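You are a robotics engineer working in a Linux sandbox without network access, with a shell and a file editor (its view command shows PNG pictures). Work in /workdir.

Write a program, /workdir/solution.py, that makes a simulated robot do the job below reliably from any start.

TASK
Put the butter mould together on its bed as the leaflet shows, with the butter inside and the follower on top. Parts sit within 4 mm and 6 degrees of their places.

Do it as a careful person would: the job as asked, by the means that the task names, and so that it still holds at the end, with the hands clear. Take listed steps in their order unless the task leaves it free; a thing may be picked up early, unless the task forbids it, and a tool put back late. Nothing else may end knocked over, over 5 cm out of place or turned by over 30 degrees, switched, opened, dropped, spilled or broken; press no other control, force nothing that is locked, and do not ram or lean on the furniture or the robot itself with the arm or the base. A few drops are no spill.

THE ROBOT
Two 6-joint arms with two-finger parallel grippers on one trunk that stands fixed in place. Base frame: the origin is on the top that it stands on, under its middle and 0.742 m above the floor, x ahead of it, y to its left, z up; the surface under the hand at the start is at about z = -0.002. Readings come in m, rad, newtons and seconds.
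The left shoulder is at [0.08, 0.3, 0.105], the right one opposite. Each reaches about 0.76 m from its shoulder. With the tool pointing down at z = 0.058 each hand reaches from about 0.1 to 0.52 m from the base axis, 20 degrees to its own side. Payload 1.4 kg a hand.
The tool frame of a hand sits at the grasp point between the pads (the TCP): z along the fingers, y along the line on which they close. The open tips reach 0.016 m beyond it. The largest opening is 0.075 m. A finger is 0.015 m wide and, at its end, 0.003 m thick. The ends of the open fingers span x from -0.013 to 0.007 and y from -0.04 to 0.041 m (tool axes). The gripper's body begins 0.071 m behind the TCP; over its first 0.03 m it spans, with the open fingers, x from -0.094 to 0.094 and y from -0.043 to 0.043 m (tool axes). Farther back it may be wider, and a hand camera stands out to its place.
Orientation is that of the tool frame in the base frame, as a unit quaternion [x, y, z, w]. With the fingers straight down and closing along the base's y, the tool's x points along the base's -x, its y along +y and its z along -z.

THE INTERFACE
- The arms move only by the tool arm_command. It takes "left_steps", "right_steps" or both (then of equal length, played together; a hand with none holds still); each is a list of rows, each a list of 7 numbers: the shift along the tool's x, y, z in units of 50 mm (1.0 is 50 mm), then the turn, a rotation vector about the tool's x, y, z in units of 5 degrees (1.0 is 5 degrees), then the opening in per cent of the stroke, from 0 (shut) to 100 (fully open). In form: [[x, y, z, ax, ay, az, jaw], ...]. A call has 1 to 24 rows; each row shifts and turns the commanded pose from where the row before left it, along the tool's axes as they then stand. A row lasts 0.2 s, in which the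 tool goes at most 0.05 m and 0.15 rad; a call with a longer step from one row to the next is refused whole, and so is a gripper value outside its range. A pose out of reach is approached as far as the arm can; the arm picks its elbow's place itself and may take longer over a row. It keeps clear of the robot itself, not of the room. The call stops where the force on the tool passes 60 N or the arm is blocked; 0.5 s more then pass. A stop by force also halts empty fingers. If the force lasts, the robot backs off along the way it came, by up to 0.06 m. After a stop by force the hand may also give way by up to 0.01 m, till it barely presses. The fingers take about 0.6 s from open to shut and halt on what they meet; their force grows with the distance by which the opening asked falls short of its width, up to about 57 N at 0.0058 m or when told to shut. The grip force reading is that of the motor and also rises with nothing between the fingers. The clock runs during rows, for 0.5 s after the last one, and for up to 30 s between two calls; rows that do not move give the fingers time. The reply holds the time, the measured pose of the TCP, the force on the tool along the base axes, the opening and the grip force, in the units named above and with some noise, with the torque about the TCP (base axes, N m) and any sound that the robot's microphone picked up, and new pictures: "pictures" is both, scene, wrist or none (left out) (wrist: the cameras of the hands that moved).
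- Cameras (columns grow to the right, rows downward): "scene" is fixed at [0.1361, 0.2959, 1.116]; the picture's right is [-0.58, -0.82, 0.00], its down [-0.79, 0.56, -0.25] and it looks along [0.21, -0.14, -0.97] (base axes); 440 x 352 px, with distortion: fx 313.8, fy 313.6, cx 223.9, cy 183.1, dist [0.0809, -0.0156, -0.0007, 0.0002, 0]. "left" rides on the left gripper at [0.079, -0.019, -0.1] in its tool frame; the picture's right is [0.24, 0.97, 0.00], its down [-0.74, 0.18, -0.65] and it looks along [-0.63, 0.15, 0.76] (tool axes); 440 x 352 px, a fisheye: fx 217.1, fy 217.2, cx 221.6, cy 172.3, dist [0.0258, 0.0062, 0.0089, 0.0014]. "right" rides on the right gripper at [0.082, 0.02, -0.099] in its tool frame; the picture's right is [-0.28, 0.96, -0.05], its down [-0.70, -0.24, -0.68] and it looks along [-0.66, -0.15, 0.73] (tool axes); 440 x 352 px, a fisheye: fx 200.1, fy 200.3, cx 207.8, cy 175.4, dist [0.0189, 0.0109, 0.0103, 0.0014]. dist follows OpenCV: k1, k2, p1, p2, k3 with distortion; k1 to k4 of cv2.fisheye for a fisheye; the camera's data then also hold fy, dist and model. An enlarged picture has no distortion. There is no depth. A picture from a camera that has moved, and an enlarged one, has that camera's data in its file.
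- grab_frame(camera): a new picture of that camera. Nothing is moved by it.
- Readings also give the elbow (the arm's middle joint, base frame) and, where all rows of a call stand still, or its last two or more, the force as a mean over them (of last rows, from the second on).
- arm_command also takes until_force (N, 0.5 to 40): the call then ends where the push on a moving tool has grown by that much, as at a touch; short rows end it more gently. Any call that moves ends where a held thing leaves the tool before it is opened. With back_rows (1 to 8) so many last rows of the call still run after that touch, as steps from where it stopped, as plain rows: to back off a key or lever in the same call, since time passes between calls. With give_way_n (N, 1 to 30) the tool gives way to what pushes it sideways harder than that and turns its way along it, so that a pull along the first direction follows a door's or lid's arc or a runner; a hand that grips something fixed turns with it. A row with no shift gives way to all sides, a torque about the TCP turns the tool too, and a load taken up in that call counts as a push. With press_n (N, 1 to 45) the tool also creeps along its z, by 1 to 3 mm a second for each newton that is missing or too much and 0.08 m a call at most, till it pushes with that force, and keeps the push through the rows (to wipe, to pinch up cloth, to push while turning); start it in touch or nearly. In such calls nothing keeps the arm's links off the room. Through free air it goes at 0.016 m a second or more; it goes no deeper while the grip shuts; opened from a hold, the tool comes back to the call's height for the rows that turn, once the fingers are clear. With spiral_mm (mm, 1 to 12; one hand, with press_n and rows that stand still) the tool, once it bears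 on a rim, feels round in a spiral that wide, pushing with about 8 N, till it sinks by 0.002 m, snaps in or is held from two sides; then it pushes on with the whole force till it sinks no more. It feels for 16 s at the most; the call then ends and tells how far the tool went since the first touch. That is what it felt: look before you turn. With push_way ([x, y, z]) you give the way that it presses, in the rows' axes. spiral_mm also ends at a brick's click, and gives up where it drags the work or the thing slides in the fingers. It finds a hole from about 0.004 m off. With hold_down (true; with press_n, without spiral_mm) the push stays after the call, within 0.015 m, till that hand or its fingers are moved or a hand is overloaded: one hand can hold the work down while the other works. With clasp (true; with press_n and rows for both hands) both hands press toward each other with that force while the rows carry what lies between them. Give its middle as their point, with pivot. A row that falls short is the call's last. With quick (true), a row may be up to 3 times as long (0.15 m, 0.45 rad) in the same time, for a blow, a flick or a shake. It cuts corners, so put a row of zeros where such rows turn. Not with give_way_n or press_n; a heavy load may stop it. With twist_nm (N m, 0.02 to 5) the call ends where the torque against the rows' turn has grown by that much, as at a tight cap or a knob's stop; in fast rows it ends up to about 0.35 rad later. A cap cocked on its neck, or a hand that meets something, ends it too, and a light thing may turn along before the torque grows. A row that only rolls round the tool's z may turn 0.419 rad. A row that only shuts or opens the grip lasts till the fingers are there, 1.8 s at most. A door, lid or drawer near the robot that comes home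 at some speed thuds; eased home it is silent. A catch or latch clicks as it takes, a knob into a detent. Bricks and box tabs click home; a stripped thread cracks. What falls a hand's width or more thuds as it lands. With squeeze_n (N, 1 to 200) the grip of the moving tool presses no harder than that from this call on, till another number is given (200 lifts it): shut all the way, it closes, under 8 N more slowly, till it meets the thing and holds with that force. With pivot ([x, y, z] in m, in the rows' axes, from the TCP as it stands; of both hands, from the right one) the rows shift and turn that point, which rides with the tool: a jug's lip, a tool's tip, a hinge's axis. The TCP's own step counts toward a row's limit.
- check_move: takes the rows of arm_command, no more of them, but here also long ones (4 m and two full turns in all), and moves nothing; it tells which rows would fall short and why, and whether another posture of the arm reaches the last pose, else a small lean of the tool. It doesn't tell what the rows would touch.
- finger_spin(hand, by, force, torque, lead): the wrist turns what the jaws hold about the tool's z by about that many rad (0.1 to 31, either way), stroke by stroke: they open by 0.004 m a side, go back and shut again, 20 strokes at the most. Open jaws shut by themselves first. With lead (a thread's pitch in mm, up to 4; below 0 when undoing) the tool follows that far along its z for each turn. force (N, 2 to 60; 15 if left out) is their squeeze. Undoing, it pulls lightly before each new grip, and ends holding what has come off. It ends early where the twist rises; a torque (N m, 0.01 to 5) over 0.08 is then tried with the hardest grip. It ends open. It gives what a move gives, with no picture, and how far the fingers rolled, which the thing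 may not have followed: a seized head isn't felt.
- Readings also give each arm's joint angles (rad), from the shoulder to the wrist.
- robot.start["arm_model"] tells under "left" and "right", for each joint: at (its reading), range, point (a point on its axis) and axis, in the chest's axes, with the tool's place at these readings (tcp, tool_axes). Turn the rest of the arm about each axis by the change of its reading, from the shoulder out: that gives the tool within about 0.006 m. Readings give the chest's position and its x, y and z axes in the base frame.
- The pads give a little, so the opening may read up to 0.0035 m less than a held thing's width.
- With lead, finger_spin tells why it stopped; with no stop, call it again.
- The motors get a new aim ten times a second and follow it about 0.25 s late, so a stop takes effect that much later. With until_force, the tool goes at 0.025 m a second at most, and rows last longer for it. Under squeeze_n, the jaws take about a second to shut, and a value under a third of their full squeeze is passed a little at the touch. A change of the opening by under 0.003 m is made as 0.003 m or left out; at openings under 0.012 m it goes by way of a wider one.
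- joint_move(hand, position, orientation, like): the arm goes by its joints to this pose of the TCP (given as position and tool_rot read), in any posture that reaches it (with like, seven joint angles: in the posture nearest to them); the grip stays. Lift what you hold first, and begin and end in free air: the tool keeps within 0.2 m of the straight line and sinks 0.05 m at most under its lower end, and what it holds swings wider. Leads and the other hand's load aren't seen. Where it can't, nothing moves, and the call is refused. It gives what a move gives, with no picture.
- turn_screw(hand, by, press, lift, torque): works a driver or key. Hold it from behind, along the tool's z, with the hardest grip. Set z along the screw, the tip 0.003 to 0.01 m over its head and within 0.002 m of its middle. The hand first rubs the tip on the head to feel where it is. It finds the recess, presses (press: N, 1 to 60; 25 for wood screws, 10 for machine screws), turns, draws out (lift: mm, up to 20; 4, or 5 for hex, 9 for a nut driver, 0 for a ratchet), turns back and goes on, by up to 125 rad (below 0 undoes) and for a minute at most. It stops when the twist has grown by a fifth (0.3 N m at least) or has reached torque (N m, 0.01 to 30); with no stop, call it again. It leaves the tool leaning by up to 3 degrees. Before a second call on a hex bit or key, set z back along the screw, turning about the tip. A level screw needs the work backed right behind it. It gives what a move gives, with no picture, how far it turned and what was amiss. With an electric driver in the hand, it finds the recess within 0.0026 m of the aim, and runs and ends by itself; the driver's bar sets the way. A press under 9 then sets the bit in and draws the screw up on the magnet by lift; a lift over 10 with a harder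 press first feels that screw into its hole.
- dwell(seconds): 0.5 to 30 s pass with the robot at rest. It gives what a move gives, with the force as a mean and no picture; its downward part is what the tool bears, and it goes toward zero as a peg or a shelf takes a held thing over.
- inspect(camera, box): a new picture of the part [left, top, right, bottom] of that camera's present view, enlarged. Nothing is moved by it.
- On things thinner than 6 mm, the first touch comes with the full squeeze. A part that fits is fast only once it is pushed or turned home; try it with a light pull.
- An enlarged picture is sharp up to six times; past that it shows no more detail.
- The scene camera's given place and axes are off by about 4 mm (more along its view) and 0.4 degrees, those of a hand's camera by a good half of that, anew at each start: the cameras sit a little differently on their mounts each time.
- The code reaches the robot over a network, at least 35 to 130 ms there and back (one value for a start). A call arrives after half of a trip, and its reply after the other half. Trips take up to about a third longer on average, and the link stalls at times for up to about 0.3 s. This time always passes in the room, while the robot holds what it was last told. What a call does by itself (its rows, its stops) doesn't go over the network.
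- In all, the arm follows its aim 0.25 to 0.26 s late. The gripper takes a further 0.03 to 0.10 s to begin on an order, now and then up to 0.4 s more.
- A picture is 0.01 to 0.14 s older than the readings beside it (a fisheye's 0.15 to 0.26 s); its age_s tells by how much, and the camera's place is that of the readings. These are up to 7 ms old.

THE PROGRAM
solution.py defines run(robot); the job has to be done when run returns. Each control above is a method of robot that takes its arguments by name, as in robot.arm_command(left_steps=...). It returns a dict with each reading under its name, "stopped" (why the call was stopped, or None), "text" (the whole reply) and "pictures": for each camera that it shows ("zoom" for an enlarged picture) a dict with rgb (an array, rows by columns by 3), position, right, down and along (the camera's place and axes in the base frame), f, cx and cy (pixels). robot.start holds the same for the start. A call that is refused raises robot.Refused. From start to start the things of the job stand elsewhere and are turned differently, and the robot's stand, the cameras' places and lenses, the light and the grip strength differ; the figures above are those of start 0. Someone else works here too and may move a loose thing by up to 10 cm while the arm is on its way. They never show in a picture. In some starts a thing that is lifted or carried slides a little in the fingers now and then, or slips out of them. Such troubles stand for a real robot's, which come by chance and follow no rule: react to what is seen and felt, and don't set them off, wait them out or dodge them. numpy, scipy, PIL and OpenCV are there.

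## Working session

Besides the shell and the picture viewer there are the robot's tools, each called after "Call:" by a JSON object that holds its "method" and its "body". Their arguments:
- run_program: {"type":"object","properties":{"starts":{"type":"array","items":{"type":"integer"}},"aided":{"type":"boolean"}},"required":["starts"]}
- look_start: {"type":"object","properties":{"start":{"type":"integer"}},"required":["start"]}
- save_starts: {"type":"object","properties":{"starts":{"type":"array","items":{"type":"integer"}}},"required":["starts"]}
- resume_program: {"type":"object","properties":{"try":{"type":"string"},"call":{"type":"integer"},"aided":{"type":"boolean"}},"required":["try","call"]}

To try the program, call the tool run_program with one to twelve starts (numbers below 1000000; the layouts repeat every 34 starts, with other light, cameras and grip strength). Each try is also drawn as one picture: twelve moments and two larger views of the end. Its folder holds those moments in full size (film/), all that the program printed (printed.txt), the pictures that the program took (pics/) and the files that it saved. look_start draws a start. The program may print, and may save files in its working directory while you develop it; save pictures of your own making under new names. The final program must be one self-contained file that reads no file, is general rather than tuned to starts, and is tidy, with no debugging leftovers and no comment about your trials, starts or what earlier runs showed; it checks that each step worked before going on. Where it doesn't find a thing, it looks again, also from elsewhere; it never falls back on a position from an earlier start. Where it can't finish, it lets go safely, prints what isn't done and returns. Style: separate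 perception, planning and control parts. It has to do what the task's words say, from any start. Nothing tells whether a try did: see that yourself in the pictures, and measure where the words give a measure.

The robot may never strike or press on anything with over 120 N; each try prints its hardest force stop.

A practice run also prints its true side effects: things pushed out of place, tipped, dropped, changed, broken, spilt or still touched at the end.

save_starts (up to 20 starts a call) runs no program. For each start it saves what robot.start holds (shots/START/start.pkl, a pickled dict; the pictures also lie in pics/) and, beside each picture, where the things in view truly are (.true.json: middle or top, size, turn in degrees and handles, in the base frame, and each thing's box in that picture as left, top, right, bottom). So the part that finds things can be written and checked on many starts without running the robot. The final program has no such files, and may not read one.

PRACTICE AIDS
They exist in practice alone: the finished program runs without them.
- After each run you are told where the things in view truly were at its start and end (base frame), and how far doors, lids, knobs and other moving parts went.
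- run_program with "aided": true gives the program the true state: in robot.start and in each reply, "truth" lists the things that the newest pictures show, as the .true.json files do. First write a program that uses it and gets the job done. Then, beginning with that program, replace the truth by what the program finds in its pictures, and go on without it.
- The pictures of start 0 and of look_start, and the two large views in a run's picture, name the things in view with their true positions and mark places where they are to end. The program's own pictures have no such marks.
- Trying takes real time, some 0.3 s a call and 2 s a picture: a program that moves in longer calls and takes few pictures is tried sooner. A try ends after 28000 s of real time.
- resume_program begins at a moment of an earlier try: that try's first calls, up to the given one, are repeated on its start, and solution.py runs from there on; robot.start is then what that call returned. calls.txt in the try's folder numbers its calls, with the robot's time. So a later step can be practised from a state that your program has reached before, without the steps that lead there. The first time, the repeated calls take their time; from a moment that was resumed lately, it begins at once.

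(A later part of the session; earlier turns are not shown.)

```bash
cd /workdir && cat src/j_job.py
```

```text
# ======================================================================================
# The job
# ======================================================================================

class Hands:
    """What the two arms do together: look at things, and take, place and push them."""

    OVERVIEW = dict(right=[(0.2, -0.1, 1.3, 1.45, 0, 0), (0.45, -0.2, 1.25, 1.4, -0.55, 1.5)],
                    left=[(0.5, -0.1, 1.3, 1.45, 0, 0), (1.2, -0.25, 1.6, 1.4, 0.6, -1.85)])
    MORE_VIEWS = [("left", (-0.35, -0.1, 1.4, 1.4, 0.7, -1.15)), ("left", (0.5, -0.1, 1.4, 1.4, 0.6, -1.5)),
                  ("right", (0.9, -0.1, 1.35, 1.4, -0.6, 1.3)), ("left", (0.0, -0.2, 1.3, 1.2, 0.0, 0.0))]

    def __init__(self, robot):
        self.limbs = {hand: Limb(hand, robot.start) for hand in HANDS}
        self.arms = {limb: Arm(robot, limb, self.limbs) for limb in self.limbs.values()}
        self.cameras = Cameras(robot, self.limbs)
        self.scene = Scene(self.cameras)
        self.mould = Mould(self.scene)

    def other(self, limb):
        return next(other for other in self.arms if other is not limb)

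    def room(self, limb):
        other = self.other(limb)
        return Room(self.scene, limb, limb.held, Room(self.scene, other).bulk([other.posture], other.stance.opening, other.cargo))

    def travel(self, limb, posture):
        debug("travel", limb.hand, posture)
        self.arms[limb].travel(self.room(limb).path(posture, limb.stance.opening, limb.cargo), 0.8 if limb.held else 1.0)

    # ---- looking ----

    def survey(self):
        """The first look round, from high postures that are safe before anything is known."""
        scene, cameras = self.scene, self.cameras
        for hand, postures in self.OVERVIEW.items():
            self.arms[self.limbs[hand]].visit(postures)
            cameras.measure_mount(hand)
        points = area(scene.WORK_MIDDLE, scene.WORK_RADIUS, scene.level)
        pictures = [cameras.mosaic(name, points) for name in cameras.lenses]
        for hand, posture in self.MORE_VIEWS:
            self.arms[self.limbs[hand]].visit([posture])
            pictures.append(cameras.mosaic(hand, points))
            debug_save("survey", (scene, pictures), None)
            scene.survey(pictures)
            debug("survey", scene.missing(), scene.kit.scale)
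            if scene.holder and scene.of_kind("leaflet"):
                break
            pictures = pictures[-2:] + [cameras.mosaic("scene", points)]

    def explore(self):
        """Looks for what is missing, closely, where the table has not been seen well."""
        points, weights = self.scene.blind_spots()
        free = [limb for limb in self.arms if not limb.held]
        for limb in sorted(free, key=lambda limb: norm(points - limb.kin.foot) @ weights):
            posture, quality = self.room(limb).lookout(points, weights, 0.27, other_eye=self.cameras.fixed.local[:3, 3], inertia=0)
            weights = weights * (1 - 0.8 * quality)
            with contextlib.suppress(Trouble):
                self.post(limb, posture)
        around = np.concatenate([points + step for step in 0.04 * np.vstack([np.eye(3), -np.eye(3)[:2]])])
        pictures = [self.cameras.mosaic(name, around) for name in ["scene"] + [limb.hand for limb in free]]
        debug_save("survey", (self.scene, pictures), self.scene.kit)
        self.scene.survey(pictures)
        debug("explored", self.scene.missing())

    def post(self, limb, posture):
        """Takes an empty hand to a posture from which it is to look."""
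        if norm(posture - limb.posture) > 0.01:
            self.travel(limb, posture)
        self.arms[limb].open(WIDEST)

    def watch(self, leg, postures, points):
        """Sends the idle arm out of the way, to where its camera sees the points."""
        idle, stance = self.other(leg.limb), self.other(leg.limb).stance
        taken = Room(self.scene, leg.limb).bulk(postures + [leg.limb.posture], WIDEST)
        self.post(idle, self.room(idle).lookout(points, np.ones(len(points)), 0.33, taken, self.cameras.fixed.local[:3, 3])[0])
        if idle.stance is not stance:
            self.scene.register(self.cameras.whole(idle.hand))

    def locate(self, part, limb, site=None, shifts=4, turns=3):
        doubt = level_doubt(part, (shifts, shifts, shifts / 2), turns)
        if part is limb.held:
            into = carry(inverse(part.local) @ inverse(PAD))
            askew = np.arccos(np.abs(part.local[1, :3]).max()) / DEG * (part.kind not in ("pin", "follower"))
            doubt = into @ spread((shifts, 0.7, shifts), (1 + askew / 2, 2 * turns, 1.5 + askew / 4)) @ into.T
        if not self.scene.locate(part, limb, doubt, site):
            raise Trouble("the %s is not where it was" % part.kind)

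    def examine(self, parts):
        """Looks at some parts from the best places that the hands can take; gives those that were not seen."""
        points = np.concatenate([apply(part.world, part.shape.corners[::5]) for part in parts])
        points = points[points[:, 2] >= np.median(points[:, 2])] + 0.004 * UP
        limbs = sorted(self.arms, key=lambda limb: norm(points.mean(0) - limb.kin.foot))
        for limb in limbs:
            with contextlib.suppress(Trouble):
                self.post(limb, self.room(limb).lookout(points, np.ones(len(points)), 0.24, None, self.cameras.fixed.local[:3, 3], 0)[0])
        return [part for part in parts if not any(self.scene.locate(part, limb, level_doubt(part, shifts, 0.7 * shifts))
                                                  for limb, shifts in zip(limbs, (2.5, 5)))]

    # ---- handling ----

    def fetch(self, leg):
        """Picks a part up; False if it lies so far from where it was thought to that a new plan is needed."""
        part, limb, arm = leg.part, leg.limb, self.arms[leg.limb]
        before = part.local
        self.watch(leg, leg.postures(leg.spot.track) + leg.postures(self.mould.way_out(part)), apply(leg.spot.track[1], dots(part.shape)))
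        self.travel(limb, limb.kin.solve(part.local @ leg.grip @ shift(z=-APPROACH)))
        arm.open(max(limb.stance.opening, leg.width + 0.022))
        self.locate(part, limb)
        if norm(twist_between(before, part.local) * (1, 1, 1, 0.05, 0.05, 0.05 * (part.kind != "pin"))) > 0.012:
            return False
        tool, room = part.local @ leg.grip, Room(self.scene, limb, part)
        openings = np.minimum(leg.width + 2 * np.array([0.011, 0.007, FINGER_GAP]), WIDEST)
        arm.open(max(openings, key=lambda opening: min(room.clearance(limb.kin.solve(tool)[None], opening)[0][0], 0.004)))
        arm.glide(tool @ shift(z=-0.028), 2 * MM)
        self.locate(part, limb, shifts=2, turns=2)
        arm.glide(part.local @ leg.grip, 1.2 * MM)
        if norm(arm.miss()[:3]) > 8 * MM:
            raise Trouble("the fingers do not get round the %s" % part.kind)
        if norm(arm.miss()[:3]) > 2 * MM:
            arm.relax()
        if part.kind in ("side", "end") and 0.8 < abs(leg.grip[1, 1]) < 0.995:
            self.square_up(leg)
        arm.shut(5 if part.kind == "butter" else 200)
        if not -11 * MM < limb.stance.opening - leg.width < 3 * MM or limb.stance.opening < 3 * MM:
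            raise Trouble("the fingers missed the %s" % part.kind)
        lift = self.mould.way_out(part)
        limb.take(part)
        arm.glide(lift[0] @ inverse(lift[1]) @ limb.tool, 5 * MM)
        self.locate(part, limb)
        return True

    def square_up(self, leg):
        """Leans a board over on its foot till it is square to fingers that have come at it askew."""
        arm, part, closing = self.arms[leg.limb], leg.part, leg.grip[:3, 1]
        leaning, tips = part.local @ turn(x=np.arctan(closing[2] / closing[1])), apply(leg.grip, (0, 0, 0.01))
        arm.open(leg.width + 2 * MM)
        arm.glide(shift(*(apply(leaning, tips) - apply(part.local, tips))) @ part.local @ leg.grip @ shift(z=0.006), 2 * MM)
        part.local = leaning

    def deliver(self, leg):
        """Leads the held part along its track and lets it go there."""
        part, limb, arm, track = leg.part, leg.limb, self.arms[leg.limb], leg.spot.track
        self.watch(leg, leg.postures(track), apply(track[1], dots(part.shape)))
        if self.mould.entered(part)[0] is None:
            self.travel(limb, limb.kin.solve(track[0] @ inverse(part.local)))
        for _ in range(2):
            self.locate(part, limb, track[-1])
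            arm.glide(track[0] @ inverse(part.local), 2 * MM)
            arm.glide(track[1] @ inverse(part.local), 1.2 * MM)
            self.locate(part, limb, track[-1], 1.5, 1)
            arm.glide(track[1] @ inverse(part.local), 0.8 * MM)
            arm.rebase()
            through = all(arm.ease(where @ inverse(part.local)) for where in track[2:])
            arm.relax()
            self.scene.locate(part, limb, level_doubt(part, 1.5, 1.5))
            away, angle = self.mould.offset(part, track[-1])
            debug("placed", part.kind, through, away / MM, angle / DEG)
            if norm(away) < (6 if len(track) == 3 else 4 if through else 2.5) * MM and angle < 6 * DEG:
                return self.release(limb)
            arm.glide(shift(*(track[0] - track[-1])[:3, 3]) @ track[-1] @ inverse(part.local))
        raise Trouble("the %s does not go in" % part.kind)

    def release(self, limb):
        arm, part = self.arms[limb], limb.held
        limb.let_go()
        arm.open(limb.stance.opening + 2 * FINGER_GAP + 2 * MM)
        arm.glide(limb.tool @ shift(z=-APPROACH))
        seat = self.mould.entered(part)[0]
        if seat is not None and part.kind != "bar":
            part.local = min(seat @ self.scene.kit.symmetries(part.kind), key=lambda where: norm(twist_between(where, part.local)))
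        self.locate(part, limb, shifts=3, turns=2)
        debug("released", part.kind, [(self.mould.offset(part, seat)[0] / MM, self.mould.offset(part, seat)[1] / DEG) for seat in [seat] if seat is not None])

    def push(self, leg):
        """Pushes a part along a track with shut fingers."""
        part, limb, arm, track = leg.part, leg.limb, self.arms[leg.limb], leg.spot.track
        run_up = inverse(track[0]) @ part.local
        self.watch(leg, leg.postures(track) + leg.postures(track[:2]), apply(track[-1], dots(part.shape)))
        arm.shut(200)
        self.travel(limb, limb.kin.solve(track[0] @ leg.grip @ shift(z=-APPROACH)))
        self.locate(part, limb)
        if norm(twist_between(track[0] @ run_up, part.local)[:3]) > 6 * MM:
            return
        arm.glide(track[0] @ leg.grip, 1.5 * MM)
        all(arm.ease(where @ leg.grip) for where in track[2:])
        arm.relax()
        part.local = limb.tool @ inverse(leg.grip) @ blend(np.eye(4), run_up, -0.3)
        arm.glide(limb.tool @ inverse(leg.grip) @ inverse(run_up) @ leg.grip)
        arm.glide(limb.tool @ shift(z=-APPROACH))
        self.locate(part, limb)
        debug("pushed", md(twist_between(track[-1], part.local)))

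    def back_off(self, limb):
        """Frees a hand from where a step broke off."""
        arm, part = self.arms[limb], limb.held
        arm.relax()
        if part and not limb.still_holds():
            limb.let_go()
            self.scene.lose(part)
        elif part:
            lift = self.mould.way_out(part)
            if gaps_between(self.room(limb).bodies, apply(limb.tool, limb.cargo)).min() < 0.01 or part.centre[2] < 0.05:
                arm.glide(lift[0] @ inverse(lift[1]) @ limb.tool)
            self.locate(part, limb, shifts=8, turns=10)
        else:
            gap = self.room(limb).clearance(limb.posture[None], limb.stance.opening)[0][0]
            if gap < 0.01:
                arm.open(limb.stance.opening + 2 * FINGER_GAP * (arm.jaw == 0))
                arm.glide(limb.tool @ shift(z=-APPROACH))


class Job:
    """Looks, plans and moves, one carry at a time, till every part has been seen in its seat."""

    MOST_STEPS, MOST_SETBACKS, MOST_LOOKS = 90, 8, 8

    def __init__(self, robot):
        self.hands = Hands(robot)
        self.scene, self.mould, self.planner = self.hands.scene, self.hands.mould, Planner(self.hands.scene)
        self.part, self.goals = None, []        # what is being handled, and where it is to go
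        self.block_place = None                 # where the pin holder belongs, if it had to be moved
        self.looks, self.pushes, self.checked = 4, {}, False

    def run(self):
        try:
            self.hands.survey()
            for _ in range(self.MOST_STEPS) if self.scene.bed else ():
                if not self.attempt():
                    break
        except Trouble as trouble:
            print("Stopped: %s." % trouble)
        finally:
            self.finish()

    def attempt(self):
        """Does one step, or recovers from it; False when there is no more to do."""
        try:
            return self.step()
        except Trouble as trouble:
            debug("TROUBLE", trouble)
            self.planner.whim += 1
            self.recover()
            if self.planner.whim > self.MOST_SETBACKS:
                raise trouble
            return True

    def recover(self):
        for limb in self.hands.arms:
            with contextlib.suppress(Trouble):
                self.hands.back_off(limb)
        if self.part in self.scene.bodies and not self.part.parent:
            self.check_on(self.part)
        self.looks = 3 * bool(self.scene.lost)

    def check_on(self, body):
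        if self.hands.examine([body]):
            self.scene.lose(body)
            self.looks = 3

    def step(self):
        if self.part and self.part.parent:
            return self.bring()
        self.part = None
        strays = [body for body in self.scene.bodies if body.misses > 1 and body.kind in Kit.MASSES]
        kind = next((kind for kind in self.mould.undone() if not self.past_mending(kind)), None)
        if strays and kind:
            self.check_on(strays[0])
        elif self.scene.missing() and (self.looks > 0 or kind and not self.waiting(kind)):
            if self.looks <= -self.MOST_LOOKS:
                return False
            self.looks -= 1
            self.hands.explore()
        elif kind:
            self.checked = False
            self.advance(kind)
        elif self.block_place is not None and self.scene.of_kind("block"):
            goals = [from_above(self.block_place)]
            if self.carry(self.planner.carry(self.scene.of_kind("block")[0], goals, True), goals):
                self.block_place = None
        elif not self.checked:
            self.checked = True
            self.hands.examine([part for part in self.scene.bodies if part.kind != "butter" and self.mould.entered(part)[0] is not None])
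        else:
            return False
        return True

    def waiting(self, kind):
        return [part for part in self.scene.of_kind(kind) if not self.mould.sits(part)]

    def past_mending(self, kind):
        """Tells whether parts are built in by later ones and have already been pushed in vain."""
        order = list(self.scene.kit.seats())
        later = [part for other in order[order.index(kind) + 1:] for part in self.scene.of_kind(other)]
        return any(map(self.mould.sits, later)) and all(self.pushes.get(part, 0) >= 2 for part in self.waiting(kind))

    def advance(self, kind):
        """Does one step toward filling the seats of one kind."""
        mould, planner, parts = self.mould, self.planner, self.waiting(kind)
        for part in parts:
            seat, out = mould.entered(part)
            if seat is not None and self.pushes.get(part, 0) < 2 and (kind != "bar" or out < 37 * self.scene.kit.mm):
                self.part, self.pushes[part] = part, self.pushes.get(part, 0) + 1
                leg = planner.push_home(part)
                if leg:
                    debug("PUSH", kind, out / MM, leg.limb.hand, leg.cost)
                    return self.hands.push(leg)
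        leg = planner.cheapest([planner.carry(part, mould.ways_in(part)) for part in parts])
        cost = leg.cost if leg else np.inf
        for part in parts if cost > planner.DEAR else ():
            shove = planner.shove(part, cost)
            if shove:
                debug("SHOVE", kind, cost, shove.cost, shove.limb.hand, part.world, shove.spot.track[-1])
                self.part = part
                return self.hands.push(shove)
            clearing = planner.clearing(part, mould.ways_in(part), cost)
            if clearing:
                debug("CLEAR", kind, cost, clearing[0].part.kind)
                if clearing[0].part.kind == "block" and self.block_place is None:
                    self.block_place = clearing[0].part.local
                return self.carry(*clearing)
        self.part = parts[0]
        return self.carry(leg, leg and mould.ways_in(leg.part))

    def carry(self, leg, goals):
        if not leg:
            raise Trouble("the hands cannot get at what comes next")
        debug("LEG", leg.part.kind, leg.limb.hand, leg.cost, leg.grip, leg.part.world, leg.spot.track[-1])
        self.part, self.goals = leg.part, goals
        return self.hands.fetch(leg) and self.bring()

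    def bring(self):
        """Takes the held part toward its goals; where that keeps failing, it is set down for a new grip."""
        leg = None if self.planner.whim % 3 == 2 and self.mould.entered(self.part)[0] is None else self.planner.carry(self.part, self.goals)
        leg = leg or self.set_down()
        debug("BRING", leg.cost, leg.grip, leg.spot.track[-1])
        self.pushes.pop(self.part, None)
        self.hands.deliver(leg)
        if self.mould.entered(self.part)[0] is not None:
            self.planner.whim = 0
        return True

    def set_down(self):
        for rest in (self.scene.kit.rests(self.part.kind)[0], None):
            leg = self.planner.carry(self.part, self.planner.free_spots(self.part, rest=rest), True)
            if leg:
                return leg
        raise Trouble("there is no place to set the %s down" % self.part.kind)

    def finish(self):
        """Leaves the hands empty and clear, and tells what is not done."""
        for limb in self.hands.arms if self.scene.bed else ():
            with contextlib.suppress(Trouble):
                if limb.held:
                    self.hands.deliver(self.set_down())
                self.hands.back_off(limb)
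        undone = self.mould.undone() if self.scene.bed else list(self.scene.kit.seats())
        print("Not in place: %s." % ", ".join(undone) if undone else "The mould is put together.")
```

```bash
cd /workdir && cat src/h_route.py
```

```text
APPROACH = 0.05         # from how far back along the fingers a hand comes in
FINGER_GAP = 0.004      # the least room between an open finger and the part
PAD = shift(0.001, 0, -0.008)


def grips(kit, kind, figure, awkward=False):
    """Ways to hold a part: tool poses in its frame, the widths between the pads, and costs.

    Each fan of grips is given by the middle of the pads, the closing axis, the width along that, the usual
    direction of the fingers, the degrees that they may swing either way about the axis, and a cost.
    The awkward ones are for parts that lie far off, hemmed in or overturned.
    """
    x, y, z = np.eye(3)
    knob = [np.array([np.sin(a), np.cos(a), 0]) for a in np.arange(6) * np.pi / 6]
    fans = {
        "side": [((along, 0, 44), y, 16, -z, 70, abs(along) / 80) for along in (0, -25, 25)],
        "end": [((along, 0, 41), y, 12, -z, 60, abs(along) / 60) for along in (0, -8, 8)],
        "bar": [((-1, 0, 12), y, 26, -z, 60, 0), ((-5, 0, 14), y, 26, -z, 60, 0.2), ((36, 0, 10), y, 18, -z, 50, 0.8),
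                ((0, 0, 23), x, 24, -z, 60, 0.8)],
        "pin": [((0, 0, 0), y, 18, -z, 120, 0)],
        "butter": [((0, 0, height), y, 53, -z, 40, cost) for height, cost in ((36, 0), (40, 0.1), (43, 0.4))],
        "follower": [((0, 0, 45), axis, 30, -z, 60, 0) for axis in knob],
        "block": [((along, 0, 0), axis, width, -x, 130, along / 50) for along in (0, 20) for axis, width in ((y, 44), (z, 32))],
    }[kind] + awkward * {
        "side": [((along, 0, 48), y, 16, -z, 70, 1.5) for along in (-55, 55)] + [((along, 0, 33), z, 66, y, 170, 1) for along in (-40, 40)],
        "end": [((along, 0, 43), y, 12, -z, 70, 1) for along in (-18, 18)] + [((12, 0, 29), z, 58, y, 170, 1)],
        "bar": [((along, 0, 10), y, 18, -z, 60, 1.2) for along in (60, 85)] + [((0, 0, 11), y, 26, z, 60, 1), ((0, 0, 12), z, 24, y, 170, 1)],
        "pin": [((0, 0, -22), z, 60, x, 0, 2), ((0, 0, -24), y, 7, x, 40, 2)],
        "butter": [((along, 0, 28), y, 53, -z, 70, 0.8 + along / 10) for along in (0, 10, 20)] + [((20, 0, 23), z, 46, y, 170, 1.5)],
        "follower": [((0, 0, 45), axis, 30, -z, 120, 1) for axis in knob] + [((0, 0, 9), y, 55.8, z, 170, 1.5)],
    }.get(kind, [])
    if awkward and kind in ("side", "end", "butter"):       # a shallow pinch, askew to the faces, reaches farthest
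        width, top = np.ptp(kit.shapes[kind].blocks[0, 1:], axis=1) / kit.mm
        for skew in np.array([-19, -10, 10, 19] + [-27, 27] * (kind == "side")) * DEG:
            depth, tilted = 12 if kind == "butter" else 9, turn(x=skew)[:3, :3]
            middle = (top - depth - width / 2 * np.tan(abs(skew))) * z + 8 * tilted[:, 2]
            fans.append((middle, tilted[:, 1], width / np.cos(skew) + depth * np.sin(abs(skew)), -tilted[:, 2], 40, 1.5 + 18 * skew ** 2))
    found = []
    for middle, axis, width, usual, swing, cost in fans:
        balls = figure.hand_balls(width * kit.mm + 0.014)
        for degrees, flip in itertools.product(range(-swing, swing + 1, 5 if kind == "pin" else 10), (1, -1)):
            along, closing = apply(turn(*axis * degrees * DEG), usual), flip * axis
            grip = pose(np.column_stack([np.cross(closing, along), closing, along]), np.multiply(middle, kit.mm)) @ PAD
            grip = grip @ shift(z=-0.002 if kind == "pin" else -0.003 * (axis is z))
            gaps = gaps_to(kit.shapes[kind].blocks, apply(grip, balls[:, :3])) - balls[:, 3]
            twin = flip < 0 and kind == "pin" and axis is y
            if not twin and width * kit.mm < WIDEST - 0.003 and (gaps > np.where(balls[:, 2] < -0.07, 0.004, -0.004)).all():
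                found.append((grip, width * kit.mm, cost))
    return found


def pokes(part, point, way, figure):
    """Ways to push a part with shut fingers near a point of it, in the form that grips() gives."""
    balls, found, level = figure.hand_balls(0.0), [], pose(part.local[:3, :3].T, point)
    for tilt, side, roll in itertools.product((0, 15, 30, 45, 58), range(0, 360, 30), range(0, 360, 45)):
        tool = level @ turn(z=side * DEG) @ turn(y=np.pi - tilt * DEG) @ turn(z=(roll - side) * DEG) @ shift(-0.002, 0, -0.013)
        for back in np.arange(0, 0.012, 0.0005) if tilt or not side else ():
            poke = shift(*(-back * way)) @ tool
            gaps = gaps_to(part.shape.blocks, apply(poke, balls[:, :3])) - balls[:, 3]
            if gaps.min() > 0:
                found += [(poke, 0.0, 100 * back)] * bool(balls[gaps < 0.004, 2].min(initial=0) > -0.03)
                break
    return found


class Spot:
    """A place for a part. The track leads from a pose in free air to the one at which it is let go."""

    def __init__(self, track, cost=0.0):
        self.track, self.cost = np.array(track), cost


def from_above(where, cost=0.0):
    return Spot([shift(z=0.04) @ where, shift(z=0.008) @ where, where], cost)


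def corner_first(kit, half, depth, short, press, roll, pitch, sx, sy):
    """Into a tight recess: one corner dips in, finds the recess's corner, and the part is righted."""
    corner = kit.at(sx * half[0], sy * half[1])
    steps = [(-3, -3.2, depth + 18, 1, 1), (-3, -3.2, depth + 4, 1, 1), (-3, -3.2, depth - 2.3, 1, 1), (2, -3.2, depth - 2.3, 1, 1),
             (2, -2, depth - 2.3, 1, 0), (0.5, press, depth - 2.6, 1, 0), (0, press, depth - 5.5, 0.8, 0),
             (0, press / 2, depth - 7, 0, 0), (0, 0.4, short, 0, 0)]
    return [corner @ kit.at(sx * x, sy * y, z) @ turn(-sy * roll * a * DEG, sx * pitch * b * DEG) @ inverse(corner)
            for x, y, z, a, b in steps]


def ways_in(kit, kind, seat, start=130):
    """The spots by which a part can go into its seat; a bar may start fewer mm out, if it is part way in."""
    if kind in ("side", "end", "follower"):
        sizes = dict(side=((105, 8), 8, 0, 3, 14, 1.5), end=((34.2, 6), 58, 1, 2, 14, 4), follower=((50.4, 27.9), 12, 2, 1.5, 4, 2.5))[kind]
        ways = [(corner_first(kit, *sizes, sx, sy), 0.3 * (kind == "side" and sy > 0)) for sx in (-1, 1) for sy in (-1, 1)]
    elif kind == "bar":
        mouth = kit.at(20, 0, 7)
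        ways = [([mouth @ turn(y=slope * share * DEG) @ inverse(mouth) @ kit.at(-min(out, start), 0, 1.2)
                  for out, share in ((130, 1), (120, 1), (95, 1), (max(short, 48), 0), (short, 0))], cost + slope / 8)
                for short, cost in ((0, 0), (16, 0.8), (30, 1.0), (62, 5))
                for slope in ((0, 5) if start > 120 else (0,)) if short < max(start - 15, 1)]
    elif kind == "pin":
        mouth = kit.at(z=-14)
        ways = [([mouth @ turn(x=-1.5 * DEG * (out > 0)) @ inverse(mouth) @ kit.at(z=out) for out in (64, 49, 34, short)], cost)
                for short, cost in ((0, 0), (10, 0.3), (20, 0.7), (28, 1.2))]
    else:
        ways = [([kit.at(z=out) for out in (76, 63, 50, short)], (short - 20) / 15) for short in (20, 24, 28, 32, 36)]
    return [Spot(seat @ np.array(track), cost) for track, cost in ways]


class Leg:
    """One carry or push: the arm, its grip in the part's frame, the width of that, and where the part goes."""

    def __init__(self, part, limb, grip, width, spot, cost):
        self.part, self.limb, self.grip, self.width, self.spot, self.cost = part, limb, grip, width, spot, cost

    def postures(self, track):
        tools = track[[0, -1, -1]] @ self.grip
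        tools[-1] = tools[-1] @ shift(z=-APPROACH)
        return list(self.limb.kin.solve(tools))


class Router:
    """Finds the best way to bring a part to one of some spots, setting it down on the way if need be."""

    LEG_COST, UNCHECKED = 2.5, 0.25

    def __init__(self, scene, part, ways, whim=0):
        """A whim above zero shuffles the costs, so that a route that has failed is not taken again."""
        self.scene, self.part, self.limbs = scene, part, list(scene.cameras.limbs.values())
        self.random, self.whim = np.random.default_rng(whim), min(whim, 3) / 2
        self.rooms = [Room(scene, limb, part) for limb in self.limbs]
        self.holder = next((limb for limb in self.limbs if limb.held is part), None)
        if self.holder:
            ways.append((inverse(part.local), self.holder.stance.opening, np.inf))
        self.grips, self.widths, self.grip_costs = (np.array(column) for column in zip(*ways))
        self.grip_costs = self.grip_costs + self.whim * self.random.random(len(ways))
        self.turns = scene.kit.symmetries(part.kind) if self.widths.any() else np.eye(4)[None]

    def costs(self, track, exact):
        """For each arm, like turn of the part and grip, the cost of leading the part along the track."""
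        tools = track[:, None, None] @ self.turns[:, None] @ self.grips
        out = np.full((2,) + tools.shape[1:3], np.inf)
        usable = np.nonzero(tools[-1, :, :, 2, 2] < -0.3)
        tools = np.concatenate([tools[:, usable[0], usable[1]], tools[-1:, usable[0], usable[1]] @ shift(z=-APPROACH)])
        for room, costs in zip(self.rooms, out):
            q = room.limb.kin.solve(tools)
            margin = room.margin(q).min(0)
            cost = 1.5 * shortfall(margin, 0.25) + 0.7 * np.arccos(np.minimum(-tools[-1, :, 2, 2], 1)) ** 2
            cost[(margin < (0.0 if self.holder else 0.04)) | (np.ptp(q, axis=0).max(1, initial=0) > 1.3)] = np.inf
            for width in np.unique(self.widths) if exact else ():
                some = np.flatnonzero(np.isfinite(cost) & (self.widths[usable[1]] == width))
                if len(some):
                    cost[some] += self.crowding(room, q[:, some], width)
            costs[usable] = cost
        return out

    @staticmethod
    def crowding(room, q, width):
        shut = room.clearance(q[:-2:2].reshape(-1, 6), width)[0].reshape(-1, q.shape[1])
        gap, out = (values.reshape(2, -1) for values in room.clearance(q[-2:].reshape(-1, 6), min(width + 2 * FINGER_GAP, WIDEST)))
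        close, loose = np.minimum(shut.min(0), gap[0]), np.minimum(shut[0], gap[1])
        cost = 3 * shortfall(close, 0.007) + 1.5 * shortfall(loose, 0.016) + out.max(0)
        return np.where((close > -0.005) & (loose > 0), cost, np.inf)

    def best(self, source, goals, rests=()):
        """The first leg of the cheapest route, or None; source is the track out of where the part lies."""
        first = np.full((2, len(self.turns), len(self.grips)), np.inf)
        if self.holder:
            first[self.limbs.index(self.holder), 0, -1] = 0
        else:
            first = self.costs(source, True) + self.grip_costs
        if not goals or np.isinf(first).all():
            return None
        leg = self.search(first, goals, [])
        if len(rests) and (not leg or leg.cost > first.min() + self.LEG_COST + 1):
            leg = self.search(first, goals, rest_spots(self.scene, self.part, rests, self.random)) or leg
        return leg

    def search(self, first, goals, rests):
        spots = [Spot(spot.track, spot.cost + self.whim * self.random.random()) for spot in goals + rests]
        checked = {}
        table = np.array([self.costs(spot.track, False).min(1).ravel() + spot.cost for spot in spots])
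        table[len(goals):] += self.UNCHECKED
        for _ in range(150):
            route, cost = self.cheapest(first.min(1).ravel(), table, len(goals))
            if not np.isfinite(cost):
                return None
            if all(i in checked for _, i in route):
                (arm, grip), i = divmod(route[0][0], len(self.grips)), route[0][1]
                taken, put = (self.turns[costs[arm, :, grip].argmin()] for costs in (first, checked[i]))
                spot = Spot(spots[i].track @ put @ inverse(taken))
                debug("route", self.part.kind, cost, len(spots), len(checked), [(*divmod(g, len(self.grips)), i) for g, i in route])
                return Leg(self.part, self.limbs[arm], taken @ self.grips[grip], self.widths[grip], spot, cost)
            for i in {i for _, i in route} - set(checked):
                checked[i] = self.costs(spots[i].track, True)
                table[i] = checked[i].min(1).ravel() + spots[i].cost + self.obstruction(spots[i])
        return None

    def obstruction(self, spot):
        """A cost for loose things in the part's own way."""
        points = np.concatenate([apply(where, dots(self.part.shape, 0.015)) for where in spot.track])
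        loose = [body for body in self.rooms[0].bodies if norm((body.centre - self.scene.bed.centre)[:2]) > 0.115]
        return 3 * shortfall(gaps_between(loose, points).min(), 0.005)

    def cheapest(self, holding, table, goals):
        """The cheapest chain of (arm and grip, spot) that ends on one of the first spots, and its cost."""
        chains, best = [[] for _ in holding], ([], np.inf)
        for _ in range(4):
            totals = holding + table
            holds, arrivals = totals.argmin(1), totals.min(1)
            goal = arrivals[:goals].argmin()
            if arrivals[goal] < best[1]:
                best = chains[holds[goal]] + [(holds[goal], goal)], arrivals[goal]
            if len(table) == goals:
                break
            onward = arrivals[goals:, None] + table[goals:] + np.tile(self.grip_costs, 2) + self.LEG_COST
            chains = [chains[holds[i]] + [(holds[i], i)] for i in onward.argmin(0) + goals]
            holding = onward.min(0)
        return best


def rest_spots(scene, part, rests, random):
    """Free places on the table, in many headings; all ways of resting but the first cost extra."""
    room, spots = Room(scene, scene.cameras.limbs["left"], part), []
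    cells = scene.cells[::3, ::3].reshape(-1, 2)
    cells = random.permutation(np.pad(cells[room.outside(cells) < -0.02], ((0, 0), (0, 1)), constant_values=scene.level))
    cells = cells[(gaps_between(room.bodies, cells) > 0.015) & scene.is_bare(cells)]
    for degrees, (rank, rest) in itertools.product(range(0, 360, 15), enumerate(rests)) if len(cells) else ():
        rest = turn(z=degrees * DEG) @ rest
        points = cells[:, None] + apply(rest, dots(part.shape))
        gap = gaps_between(room.bodies, points.reshape(-1, 3)).reshape(len(cells), -1).min(1)
        free = np.flatnonzero((gap > 0.012) & (scene.is_bare(points).mean(1) > 0.9) & (room.outside(points).max(1) < 0.02))
        spots += [from_above(shift(*cells[i]) @ rest, 2 * (rank > 0) + shortfall(gap[i], 0.04)) for i in np.roll(free, degrees)[:24]]
    return spots


class Mould:
    """Tells how far the parts, as they were last seen, are in their seats."""

    def __init__(self, scene):
        self.scene = scene

    def seats(self, kind):
        return [self.scene.bed.local @ seat for seat in self.scene.kit.seats().get(kind, [])]

    def offset(self, part, seat):
        """The shift of a part's middle from its seat, in the seat's axes, and the angle between them."""
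        turns = inverse(seat) @ part.world @ self.scene.kit.symmetries(part.kind)
        return apply(inverse(seat), part.centre) - part.shape.centre, lean(turns[0]) if part.kind == "pin" else norm(rotvec(turns)).min()

    def sits(self, part):
        play = (0.6, 0.6, 1) if part.kind == "butter" else 1
        return part.parent is None and any(norm(away * play) < 3.2 * MM and angle < 5 * DEG
                                           for away, angle in (self.offset(part, seat) for seat in self.seats(part.kind)))

    def entered(self, part):
        """The seat that a part is some way into and how far it is still out, or None and None."""
        way, depth = ((-1, 0, 0), 112) if part.kind == "bar" else (UP, dict(side=8, pin=42, follower=12).get(part.kind, 56))
        for seat in self.seats(part.kind):
            away, angle = self.offset(part, seat)
            if angle < 16 * DEG and -5 * MM < away @ way < depth * self.scene.kit.mm and norm(np.cross(away, way)) < 9 * MM:
                return seat, away @ way
        return None, None

    def free_seats(self, part):
        """The seats for a part that no other has entered."""
        taken = [self.entered(other)[0] for other in self.scene.of_kind(part.kind) if other is not part]
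        return [seat for seat in self.seats(part.kind) if not any(np.array_equal(seat, other) for other in taken)]

    def ways_in(self, part):
        kit, (seat, out) = self.scene.kit, self.entered(part)
        if part.kind == "bar" and seat is not None:
            return ways_in(kit, "bar", seat, out / kit.mm)
        return [spot for seat in self.free_seats(part) for spot in ways_in(kit, part.kind, seat)]

    def way_out(self, part):
        """The track by which a part comes free of where it is; a bar that is part way in stays there."""
        if part.kind == "pin" and abs(part.world[2, 2]) < 0.95:
            part.local = part.local @ turn(z=wrap(24 * np.arctan2(part.world[2, 1], part.world[2, 0])) / 24)
        seat, out = self.entered(part)
        if seat is None:
            return np.array([shift(z=0.035) @ part.world, part.world])
        rise = 0 if part.kind == "bar" else self.ways_in(part)[0].track[0, 2, 3] - seat[2, 3] - out
        return np.array([shift(z=rise) @ part.world, part.world])

    def undone(self):
        return [kind for kind in self.scene.kit.seats() if sum(map(self.sits, self.scene.of_kind(kind))) < len(self.seats(kind))]


class Planner:
    """Chooses the next carry or push."""

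    DEAR = 8.0      # a route that costs more is worth improving by other means

    def __init__(self, scene):
        self.scene, self.mould, self.whim = scene, Mould(scene), 0
        self.figure = scene.cameras.limbs["left"].figure

    def carry(self, part, goals, direct=False):
        """The first leg toward one of the goals; awkward grips are weighed only where the plain ones do badly."""
        kit, legs = self.scene.kit, []
        upright = abs(part.local[1, 2]) < 0.7 if part.parent else (part.local @ kit.symmetries(part.kind))[:, 2, 2].max() > 0.7
        rests = [] if direct else kit.rests(part.kind)[:1] + kit.stands(part.kind) * (not upright or self.whim > 2)
        for awkward in (False, True):
            router = Router(self.scene, part, grips(kit, part.kind, self.figure, awkward), self.whim)
            legs.append(router.best(self.mould.way_out(part), goals, rests))
            if legs[-1] and legs[-1].cost < self.DEAR - 1:
                break
        return self.cheapest(legs)

    @staticmethod
    def cheapest(legs):
        return min(filter(None, legs), key=lambda leg: leg.cost, default=None)

    def push(self, part, point, way, track):
        """A leg that pushes a part, at one of its points and along one of its axes, through the poses of a track."""
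        track = np.array([part.local @ shift(*(-0.008 * way))] * 2 + list(track))
        ways = pokes(part, point, way, self.figure)
        return Router(self.scene, part, ways, self.whim).best(track[:2], [Spot(track)]) if ways else None

    def push_home(self, part):
        seat, out = self.mould.entered(part)
        way = np.array([1.0, 0, 0]) if part.kind == "bar" else -UP * np.sign(part.local[2, 2])
        block = min(part.shape.blocks, key=lambda block: (way @ block).min())
        reach = out + (0 if part.kind in ("butter", "follower") else 2.5 * MM)
        track = [shift(*(seat[:3, 0] if part.kind == "bar" else -UP) * reach * share) @ part.local for share in (0.5, 1)]
        return self.push(part, block.mean(1) - way * np.ptp(block, axis=1) / 2, way, track)

    def free_spots(self, part, away_from=(), rest=None):
        """Places on the table for a thing, by default the same way up as it is now."""
        if rest is None:
            rest = pose(part.world[:3, :3])
            rest = shift(*-apply(rest, part.shape.centre)[:2], -apply(rest, part.shape.corners)[:, 2].min()) @ rest
        spots = rest_spots(self.scene, part, [rest], np.random.default_rng(self.whim))
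        for spot, place in itertools.product(spots, away_from):
            spot.cost += 40 * shortfall(norm(spot.track[-1, :2, 3] - place[:2]), 0.2)
        return spots

    def clearing(self, part, goals, cost):
        """A loose thing that is much in the way of a part's route, and spots for it; or None."""
        scene, mould = self.scene, self.mould
        places = [part.centre] + [apply(seat, (-0.09, 0, 0)) for seat in mould.seats("bar") if "bar" in mould.undone()]
        loose = [body for body in scene.bodies if body.kind in scene.LOOSE and body is not part and mould.entered(body)[0] is None]
        near = np.array([part.centre] + [goal.track[0, :3, 3] for goal in goals])
        for other in sorted(loose, key=lambda body: gaps_between([body], near).min())[:3]:
            scene.bodies.remove(other)
            leg = self.carry(part, goals) if gaps_between([other], near).min() < 0.13 else None
            scene.bodies.append(other)
            if leg and leg.cost + 4 < cost:
                spots = self.free_spots(other, places)
                first = self.carry(other, spots, True)
                if first and first.cost + leg.cost + 4 * (1 + (other.kind == "block")) < cost:
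                    return first, spots
        return None

    def shove(self, part, cost):
        """A push along the table after which a part is much easier to pick up; or None."""
        router, found = Router(self.scene, part, grips(self.scene.kit, part.kind, self.figure, True)), []
        room, points = router.rooms[0], dots(part.shape, 0.012)

        def pick_up(where):
            return (router.costs(np.array([shift(z=0.035) @ where, where]), True) + router.grip_costs).min()

        def crowded(track):
            return np.sum(np.maximum(0.002 - gaps_between(room.bodies, np.concatenate([apply(where, points) for where in track])), 0))

        worst = min(pick_up(part.local), cost) - 3
        inertia = 0.7 * (norm((apply(part.local, points) - part.centre)[:, :2]) ** 2).mean()
        ways = [way for way in np.vstack([np.eye(3), -np.eye(3)]) if abs(part.local[2, :3] @ way) < 0.5 and worst > 0]
        for block, way, aside, length in itertools.product(part.shape.blocks, ways, (0, -0.38, 0.38), (0.02, 0.045)):
            point = block.mean(1) + (aside * np.cross(part.local[2, :3], way) - way / 2) * np.ptp(block, axis=1)
            lever, force = apply(part.local, point) - part.centre, unit(part.local[:3, :3] @ way * (1, 1, 0))
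            spin = np.cross(lever, force)[2] / inertia + 1e-3
            hub = shift(*(part.centre + np.cross(UP, force) / spin))
            angle = length * spin / (1 + inertia * spin ** 2)
            track = [hub @ turn(z=angle * share) @ inverse(hub) @ part.local for share in (0.25, 0.5, 0.75, 1)]
            if abs(angle) < 0.8 and crowded(track) < 2 * crowded([part.local]) + 0.002 and pick_up(track[-1]) < worst:
                found.append((pick_up(track[-1]) + abs(angle), point, way, track))
        legs = []
        for after, point, way, track in sorted(found, key=lambda option: option[0])[:8]:
            leg = self.push(part, point, way, track)
            if leg and leg.cost + after < worst + 2:
                leg.cost += after
                legs.append(leg)
        return self.cheapest(legs)
```

```bash
cd /workdir && cat src/i_control.py src/g_room.py
```

```text
# ======================================================================================
# Control
# ======================================================================================

class Arm:
    """Moves one arm. The soft joints stop short of their aim, so the aim is set ahead by a lead."""

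    ROW_UNITS = np.array([0.05] * 3 + [5 * DEG] * 3)
    MOST_LEAD = np.array([6 * MM, 6 * MM, 8 * MM] + [1.5 * DEG] * 3)
    STIFFNESS = np.array([80, 80, 80, 10, 10, 10])      # N m for a radian, of each joint
    FRICTION = 0.6 * DEG                                # how far short of its aim a free joint may stop

    def __init__(self, robot, limb, limbs):
        self.robot, self.limb, self.limbs = robot, limb, limbs
        self.aim, self.jaw = limb.stance.read, 100.0
        self.rebase()

    def braced(self, q):
        """The aims with which the joints bear the held part in these postures."""
        if not self.limb.held:
            return q
        heights = self.limb.kin.forward(q[..., None, :] + 1e-4 * np.eye(7, 6))[..., 2, :] @ self.limb.held.local[:, 3]
        return q + 9.81 * self.limb.load * (heights[..., :6] - heights[..., 6:]) / 1e-4 / self.STIFFNESS

    def rebase(self):
        """Counts from where the tool has come to rest."""
        kin, self.target, self.lead = self.limb.kin, self.limb.stance.read, np.zeros(6)
        self.slack = np.clip(kin.solve(self.aim) - self.braced(kin.solve(self.target)), -self.FRICTION, self.FRICTION)

    def play(self, aims, **options):
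        for first in range(0, len(aims), 24):
            some = np.array([self.aim, *aims[first:first + 24]])
            rows = [[*map(float, step), self.jaw] for step in twist_between(some[:-1], some[1:]).round(9) / self.ROW_UNITS]
            try:
                reply = self.robot.arm_command(**{self.limb.hand + "_steps": rows}, **options)
            except self.robot.Refused as refusal:
                self.rebase()
                raise Trouble(str(refusal))
            for limb in self.limbs.values():
                limb.update(reply)
            self.aim = self.limb.reading(reply) if reply["stopped"] else some[-1]
            debug("aim", self.limb.hand, len(rows), (self.limb.kin.solve(self.aim) - self.braced(self.limb.kin.solve(self.limb.reading(reply)))) / DEG)
            if reply["stopped"]:
                self.rebase()
                raise Trouble(reply["stopped"])

    def sweep(self, postures, pace=1.0):
        """Runs through joint readings, with a soft start and end."""
        kin = self.limb.kin
        poses = kin.forward(np.clip(self.braced(postures), kin.LOW, kin.HIGH))
        poses[0] = self.aim
        steps = twist_between(poses[:-1], poses[1:])
        clock = np.append(0, np.cumsum(np.maximum(norm(steps[:, :3]) / 0.04, norm(steps[:, 3:]) / 0.14) + 1e-9)) / pace
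        count = int(clock[-1]) + 3
        speeds = np.minimum(np.minimum(np.arange(count) + 1, count - np.arange(count)), 3)
        places = np.interp(np.cumsum(speeds) / speeds.sum() * clock[-1], clock, np.arange(len(poses))) - 1e-9
        self.play([blend(poses[int(at)], poses[int(at) + 1], at % 1) for at in places] + [poses[-1]])
        self.rebase()

    def visit(self, postures):
        """Goes straight from one joint reading to the next."""
        stops = [self.limb.kin.solve(self.limb.stance.read)] + postures
        self.sweep(np.concatenate([np.linspace(a, b, 30) for a, b in zip(stops, stops[1:])]))

    def travel(self, path, pace=1.0):
        """Follows a planned path of true postures."""
        limb, kin = self.limb, self.limb.kin
        ends = kin.solve(np.array([limb.stance.read, limb.reading_for(kin.forward(path[-1]))])) - path[[0, -1]]
        self.sweep(path + np.linspace(*ends, len(path)), pace)

    def miss(self):
        """From the reading to the target, along and about the world's axes."""
        read = self.limb.stance.read
        return np.append(self.target[:3, 3] - read[:3, 3], rotvec(self.target @ inverse(read)))

    def steer(self, target, tries, within, speed=0.008):
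        self.target = target
        plain = self.limb.kin.forward(self.braced(self.limb.kin.solve(target)) + self.slack)
        for _ in range(tries):
            aim = pose(turn(*self.lead[3:])[:3, :3] @ plain[:3, :3], plain[:3, 3] + self.lead[:3])
            step = twist_between(self.aim, aim)
            count = int(max(norm(step[:3]) / speed, norm(step[3:]) / speed / 8)) + 1
            self.play([blend(self.aim, aim, (k + 1) / count) for k in range(count)] + [aim])
            miss = self.miss()
            if max(norm(miss[:3]), 0.12 * norm(miss[3:])) < within:
                break
            self.lead = np.clip(self.lead + miss, -self.MOST_LEAD, self.MOST_LEAD)

    def glide(self, tool, within=np.inf):
        """Goes straight to a true pose through free air."""
        self.rebase()
        self.steer(self.limb.reading_for(tool), 6, within, 0.012)
        debug("glide", md(self.miss()), md(self.lead), REC.last[self.limb.hand + "_wrist_force"])

    def ease(self, tool, stride=0.008):
        """Leads the tool to a true pose through light touches; False where something stops it."""
        start, goal = self.target, self.limb.reading_for(tool)
        way = goal[:3, 3] - start[:3, 3]
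        count = int(norm(way) / stride) + 1
        for k in range(1, count + 1):
            self.steer(blend(start, goal, k / count), 3 if k == count else 1, 1.0 * MM, 0.005)
            debug("ease", k, count, md(self.miss()), md(self.lead), REC.last[self.limb.hand + "_wrist_force"])
            if norm(self.miss()[:3]) > 5.5 * MM and not self.wiggle():
                return False
        return True

    def wiggle(self):
        """Rocks the tool while it goes on pushing; True if that has freed it."""
        way, aim = unit(self.miss()[:3]), self.aim
        rocks = []
        for k in range(14):
            size = np.sin(np.pi * (k + 1) / 14)
            aside, about = (np.sin(k * rate + np.arange(3) * 2.1) * size for rate in (1.1, 0.75))
            rocks.append(shift(*np.cross(way, aside) * 6 * MM) @ aim @ turn(*about * 1.5 * DEG))
        self.play(rocks)
        debug("wiggle", md(self.miss()), REC.last[self.limb.hand + "_wrist_force"])
        return norm(self.miss()[:3]) < 4 * MM

    def relax(self):
        """Takes the push off whatever the tool touches."""
        self.lead = np.zeros(6)
        self.steer(self.limb.stance.read, 1, np.inf)

    def open(self, width):
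        jaw = float(np.clip(100 * width / WIDEST, 0, 100))
        if abs(jaw - self.jaw) > 1:
            self.jaw = jaw
            self.play([self.aim])

    def shut(self, squeeze):
        self.jaw = 0.0
        self.play([self.aim] * 3, squeeze_n=squeeze)
        for _ in range(4):
            before = self.limb.stance.opening
            self.play([self.aim])
            if before - self.limb.stance.opening < MM:
                break
        debug("shut", self.limb.stance.opening / MM, REC.last[self.limb.hand + "_finger_force"])


# ======================================================================================
# Planning
# ======================================================================================

WIDEST = 0.075


def shortfall(value, wanted):
    return (np.maximum(wanted - value, 0) / wanted) ** 2


class Room:
    """What one arm has to keep off: table, things, the robot itself, and what lies beyond the work."""

    HEED = 0.04
    BERTHS = dict(robot=0.003, leaflet=0.01)

    def __init__(self, scene, limb, part=None, neighbour=None):
        self.limb, self.level = limb, scene.level
        self.bodies = [body for body in scene.bodies + scene.cameras.stand if body is not part]
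        self.neighbour = neighbour
        work = np.concatenate([apply(body.world, body.shape.corners) for body in scene.bodies if body.kind != "leaflet"]
                              + [[other.kin.foot + (x, 0, 0) for x in (-0.05, 0.08)] for other in scene.cameras.limbs.values()])
        self.fence = ConvexHull(work[:, :2]).equations
        self.back = scene.bed.local[:3, 1], (work @ scene.bed.local[:3, 1]).max()
        usual = np.array([0, 0.3, 1.7, 1.0, 0, 0])
        self.offsets = limb.kin.solve(limb.reading_for(limb.kin.forward(usual))) - usual

    def balls(self, q, opening, cargo=None):
        """Centres and radii of the balls that cover arm, hand and the points of a cargo, for many postures."""
        hand = self.limb.figure.hand_balls(opening)
        if cargo is not None:
            hand = np.vstack([hand, np.pad(cargo, ((0, 0), (0, 1)))])
        tools = self.limb.kin.forward(q)
        centres, radii = self.limb.figure.arm_balls(q)
        centres = np.concatenate([centres, hand[:, :3] @ tools[:, :3, :3].transpose(0, 2, 1) + tools[:, None, :3, 3]], 1)
        return np.float32(centres), np.float32(np.append(radii, hand[:, 3]))

    def outside(self, points):
        return (points[..., :2] @ self.fence[:, :2].T + self.fence[:, 2]).max(-1)

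    def clearance(self, q, opening, cargo=None):
        """For each posture the narrowest gap to anything, and a cost for reaching out beyond the work."""
        centres, radii = self.balls(q, opening, cargo)
        big = np.flatnonzero(radii > 0.013)
        hand = np.append(big[big >= 10], np.arange(10, len(radii), 6))
        own = (norm(centres[:, hand, None] - centres[:, None, :6]) - radii[hand, None] - radii[:6]).min((1, 2))
        gaps = np.minimum(centres[..., 2] - radii - self.level + 0.004, self.HEED)
        for body in self.bodies:
            blocks = body.shape.blocks
            bounds = apply(body.world, list(itertools.product(*zip(blocks[..., 0].min(0), blocks[..., 1].max(0)))))
            berth, near = self.BERTHS.get(body.kind, 0), np.arange(len(radii)) > 0
            for axis in range(3):
                near = near & (np.abs(centres[..., axis] - bounds[:, axis].mean()) < np.ptp(bounds[:, axis]) / 2 + radii + berth + gaps)
            found = gaps_to(blocks, np.float32(apply(inverse(body.world), centres[near])))
            gaps[near] = np.minimum(gaps[near], found - np.broadcast_to(radii, near.shape)[near] - berth)
        gap = np.minimum(gaps.min(1), own + 0.01)
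        if self.neighbour:
            mine = np.append(np.arange(10), hand)
            apart = cdist(centres[:, mine].reshape(-1, 3), self.neighbour[0]) - self.neighbour[1]
            gap = np.minimum(gap, (apart.min(1).reshape(len(q), -1) - radii[mine]).min(1) - 0.015)
        centres, radii = centres[:, big], radii[big]
        out = np.minimum(self.outside(centres) + radii - 0.08, 0.27 + radii - centres[..., 2])
        out = np.maximum(out, 2 * (centres @ self.back[0] + radii - self.back[1] - 0.11))
        return gap, (np.maximum(out.max(1), 0) / 0.05) ** 2

    def margin(self, q):
        """The angle left before a joint's limit, or before the wrist or the elbow goes slack."""
        q = q + self.offsets
        return np.minimum(self.limb.kin.margin(q), np.minimum(1.4 - np.abs(q[..., 4]), (q[..., 2] - 0.4) / 3))

    def bulk(self, q, opening, cargo=None):
        """The room that this arm takes in the given postures, for its neighbour to keep off."""
        centres, radii = self.balls(np.array(q), opening, cargo)
        some = (radii > 0.013) | (np.arange(len(radii)) % 5 == 0)
        return centres[:, some].reshape(-1, 3), np.tile(np.maximum(radii[some], 0.015), len(q))

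    def path(self, goal, opening, cargo=None):
        """Postures along a short and free way to the goal, bred from bent versions of the straight one."""
        start, random = self.limb.posture, np.random.default_rng(0)
        levers = np.array([0.35, 0.35, 0.3, 0.22, 0.17, 0.08])

        def postures(bends, count):
            share = (1 - np.cos(np.linspace(0, np.pi, count)))[:, None] / 2
            weights = 4 * share * (1 - share) * np.hstack([(1 - share) ** 3 * 2.5, 4 * share * (1 - share), share ** 3 * 2.5])
            return start + share * (goal - start) + weights @ bends

        def judge(bends, count):
            q = postures(bends, count)
            gap, out = (values.reshape(len(q), -1) for values in self.clearance(q.reshape(-1, 6), opening, cargo))
            steps = norm(np.gradient(q, axis=1) * levers)
            ease = np.minimum(gap[:, [0, -1]].min(1, keepdims=True) - 0.002, 0.004)
            faults = np.maximum(ease - gap, 0) + 0.2 * np.maximum(min(self.margin(q[0, [0, -1]]).min() - 0.01, 0.03) - self.margin(q), 0)
            return (steps * (1 + 25 * shortfall(gap, self.HEED) + 3 * out) + 100 * faults).sum(1), faults.any(1)

        count = int(np.clip(norm((goal - start) * levers) / 0.018, 10, 32))
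        bends = np.array([np.tile(np.array([0, -1, -0.6, 0.6, 0, 0]) * lift, (3, 1)) for lift in (0, 0.06, 0.12, 0.25, 0.4)])
        costs = judge(bends, count)[0]
        for width in (0.15, 0.1, 0.06, 0.03) + (0.5, 0.3, 0.2, 0.1, 0.05) * 4:
            best = np.argsort(costs)[:4]
            fresh = np.repeat(bends[best], 6, 0) + random.normal(size=(24, 3, 6)) * random.random((24, 1, 1)) * width * 0.35 / levers
            bends, costs = np.vstack([bends[best], fresh]), np.append(costs[best], judge(fresh, count)[0])
            if width <= 0.05 and not judge(bends[[costs.argmin()]], 3 * count)[1][0]:
                return postures(bends[costs.argmin()], 60)
        raise Trouble("no free way for the %s arm" % self.limb.hand)

    def lookout(self, points, weights, near, keep_off=None, other_eye=None, inertia=0.15):
        """A free posture from which the hand's camera sees much of the points, and how well it sees each."""
        limb, low, high = self.limb, (-1.7, -0.35, 0.9, -0.2, -1.1, -1.9), (1.7, 1.0, 2.4, 1.45, 1.1, 1.9)
        q = np.vstack([limb.posture, np.random.default_rng(len(limb.calibration.seen)).uniform(low, high, (6000, 6))])
        tools = limb.kin.forward(q)
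        cameras = tools @ limb.figure.mount
        local = (points - cameras[:, None, :3, 3]) @ cameras[:, :3, :3]
        aim, far = unit(local), norm(local)
        seen = (aim[..., 2] > 0.7) & (aim[..., 1] < -0.02) & (aim[..., 1] > -0.62)
        quality = seen * np.minimum(near / far, 1) ** 1.5 * np.clip((cameras[:, None, 2, 3] - points[:, 2]) / far / 0.6, 0, 1)
        worth = quality @ weights / weights.sum() - 0.02 * norm(q - q[0]) - 9 * (tools[:, 2, 3] < 0.14)
        worth[0] += inertia or -1
        blocked = keep_off or self.neighbour
        rough = np.concatenate([limb.kin.chain(q)[0][:, 1:], tools[:, None, :3, 3], cameras[:, None, :3, 3]], 1)
        worth -= 9 * ((cdist(rough.reshape(-1, 3), blocked[0]) - blocked[1]).reshape(len(q), -1).min(1) < 0.08)
        best = np.argsort(-worth)[:250]
        neighbour, self.neighbour = self.neighbour, blocked
        gap, out = self.clearance(q[best], WIDEST)
        self.neighbour = neighbour
        worth[best] -= 20 * shortfall(gap, 0.035) + out
        best = best[np.argsort(-worth[best])[:16]]
        for i in best:
            eye = cameras[i, :3, 3]
            hidden = shaded(eye, points, *blocked) | (cast(self.bodies, eye, points - eye)[0] > 1.02)
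            worth[i] -= (quality[i] * hidden) @ weights / weights.sum()
            quality[i] *= ~hidden
            if other_eye is not None:
                worth[i] -= 0.7 * shaded(other_eye, points, *self.bulk(q[[i]], WIDEST)) @ weights / weights.sum()
        choice = best[worth[best].argmax()]
        debug("lookout", limb.hand, choice, worth[choice], q[choice])
        return q[choice], quality[choice]


def shaded(eye, points, centres, radii):
    """Tells for each point whether one of the balls lies between it and the eye."""
    along = np.clip(unit(points - eye) @ (centres - eye).T, 0, norm(points - eye)[:, None] - 0.03)
    return (norm(unit(points - eye)[:, None] * along[..., None] - (centres - eye)) < radii).any(1)
```

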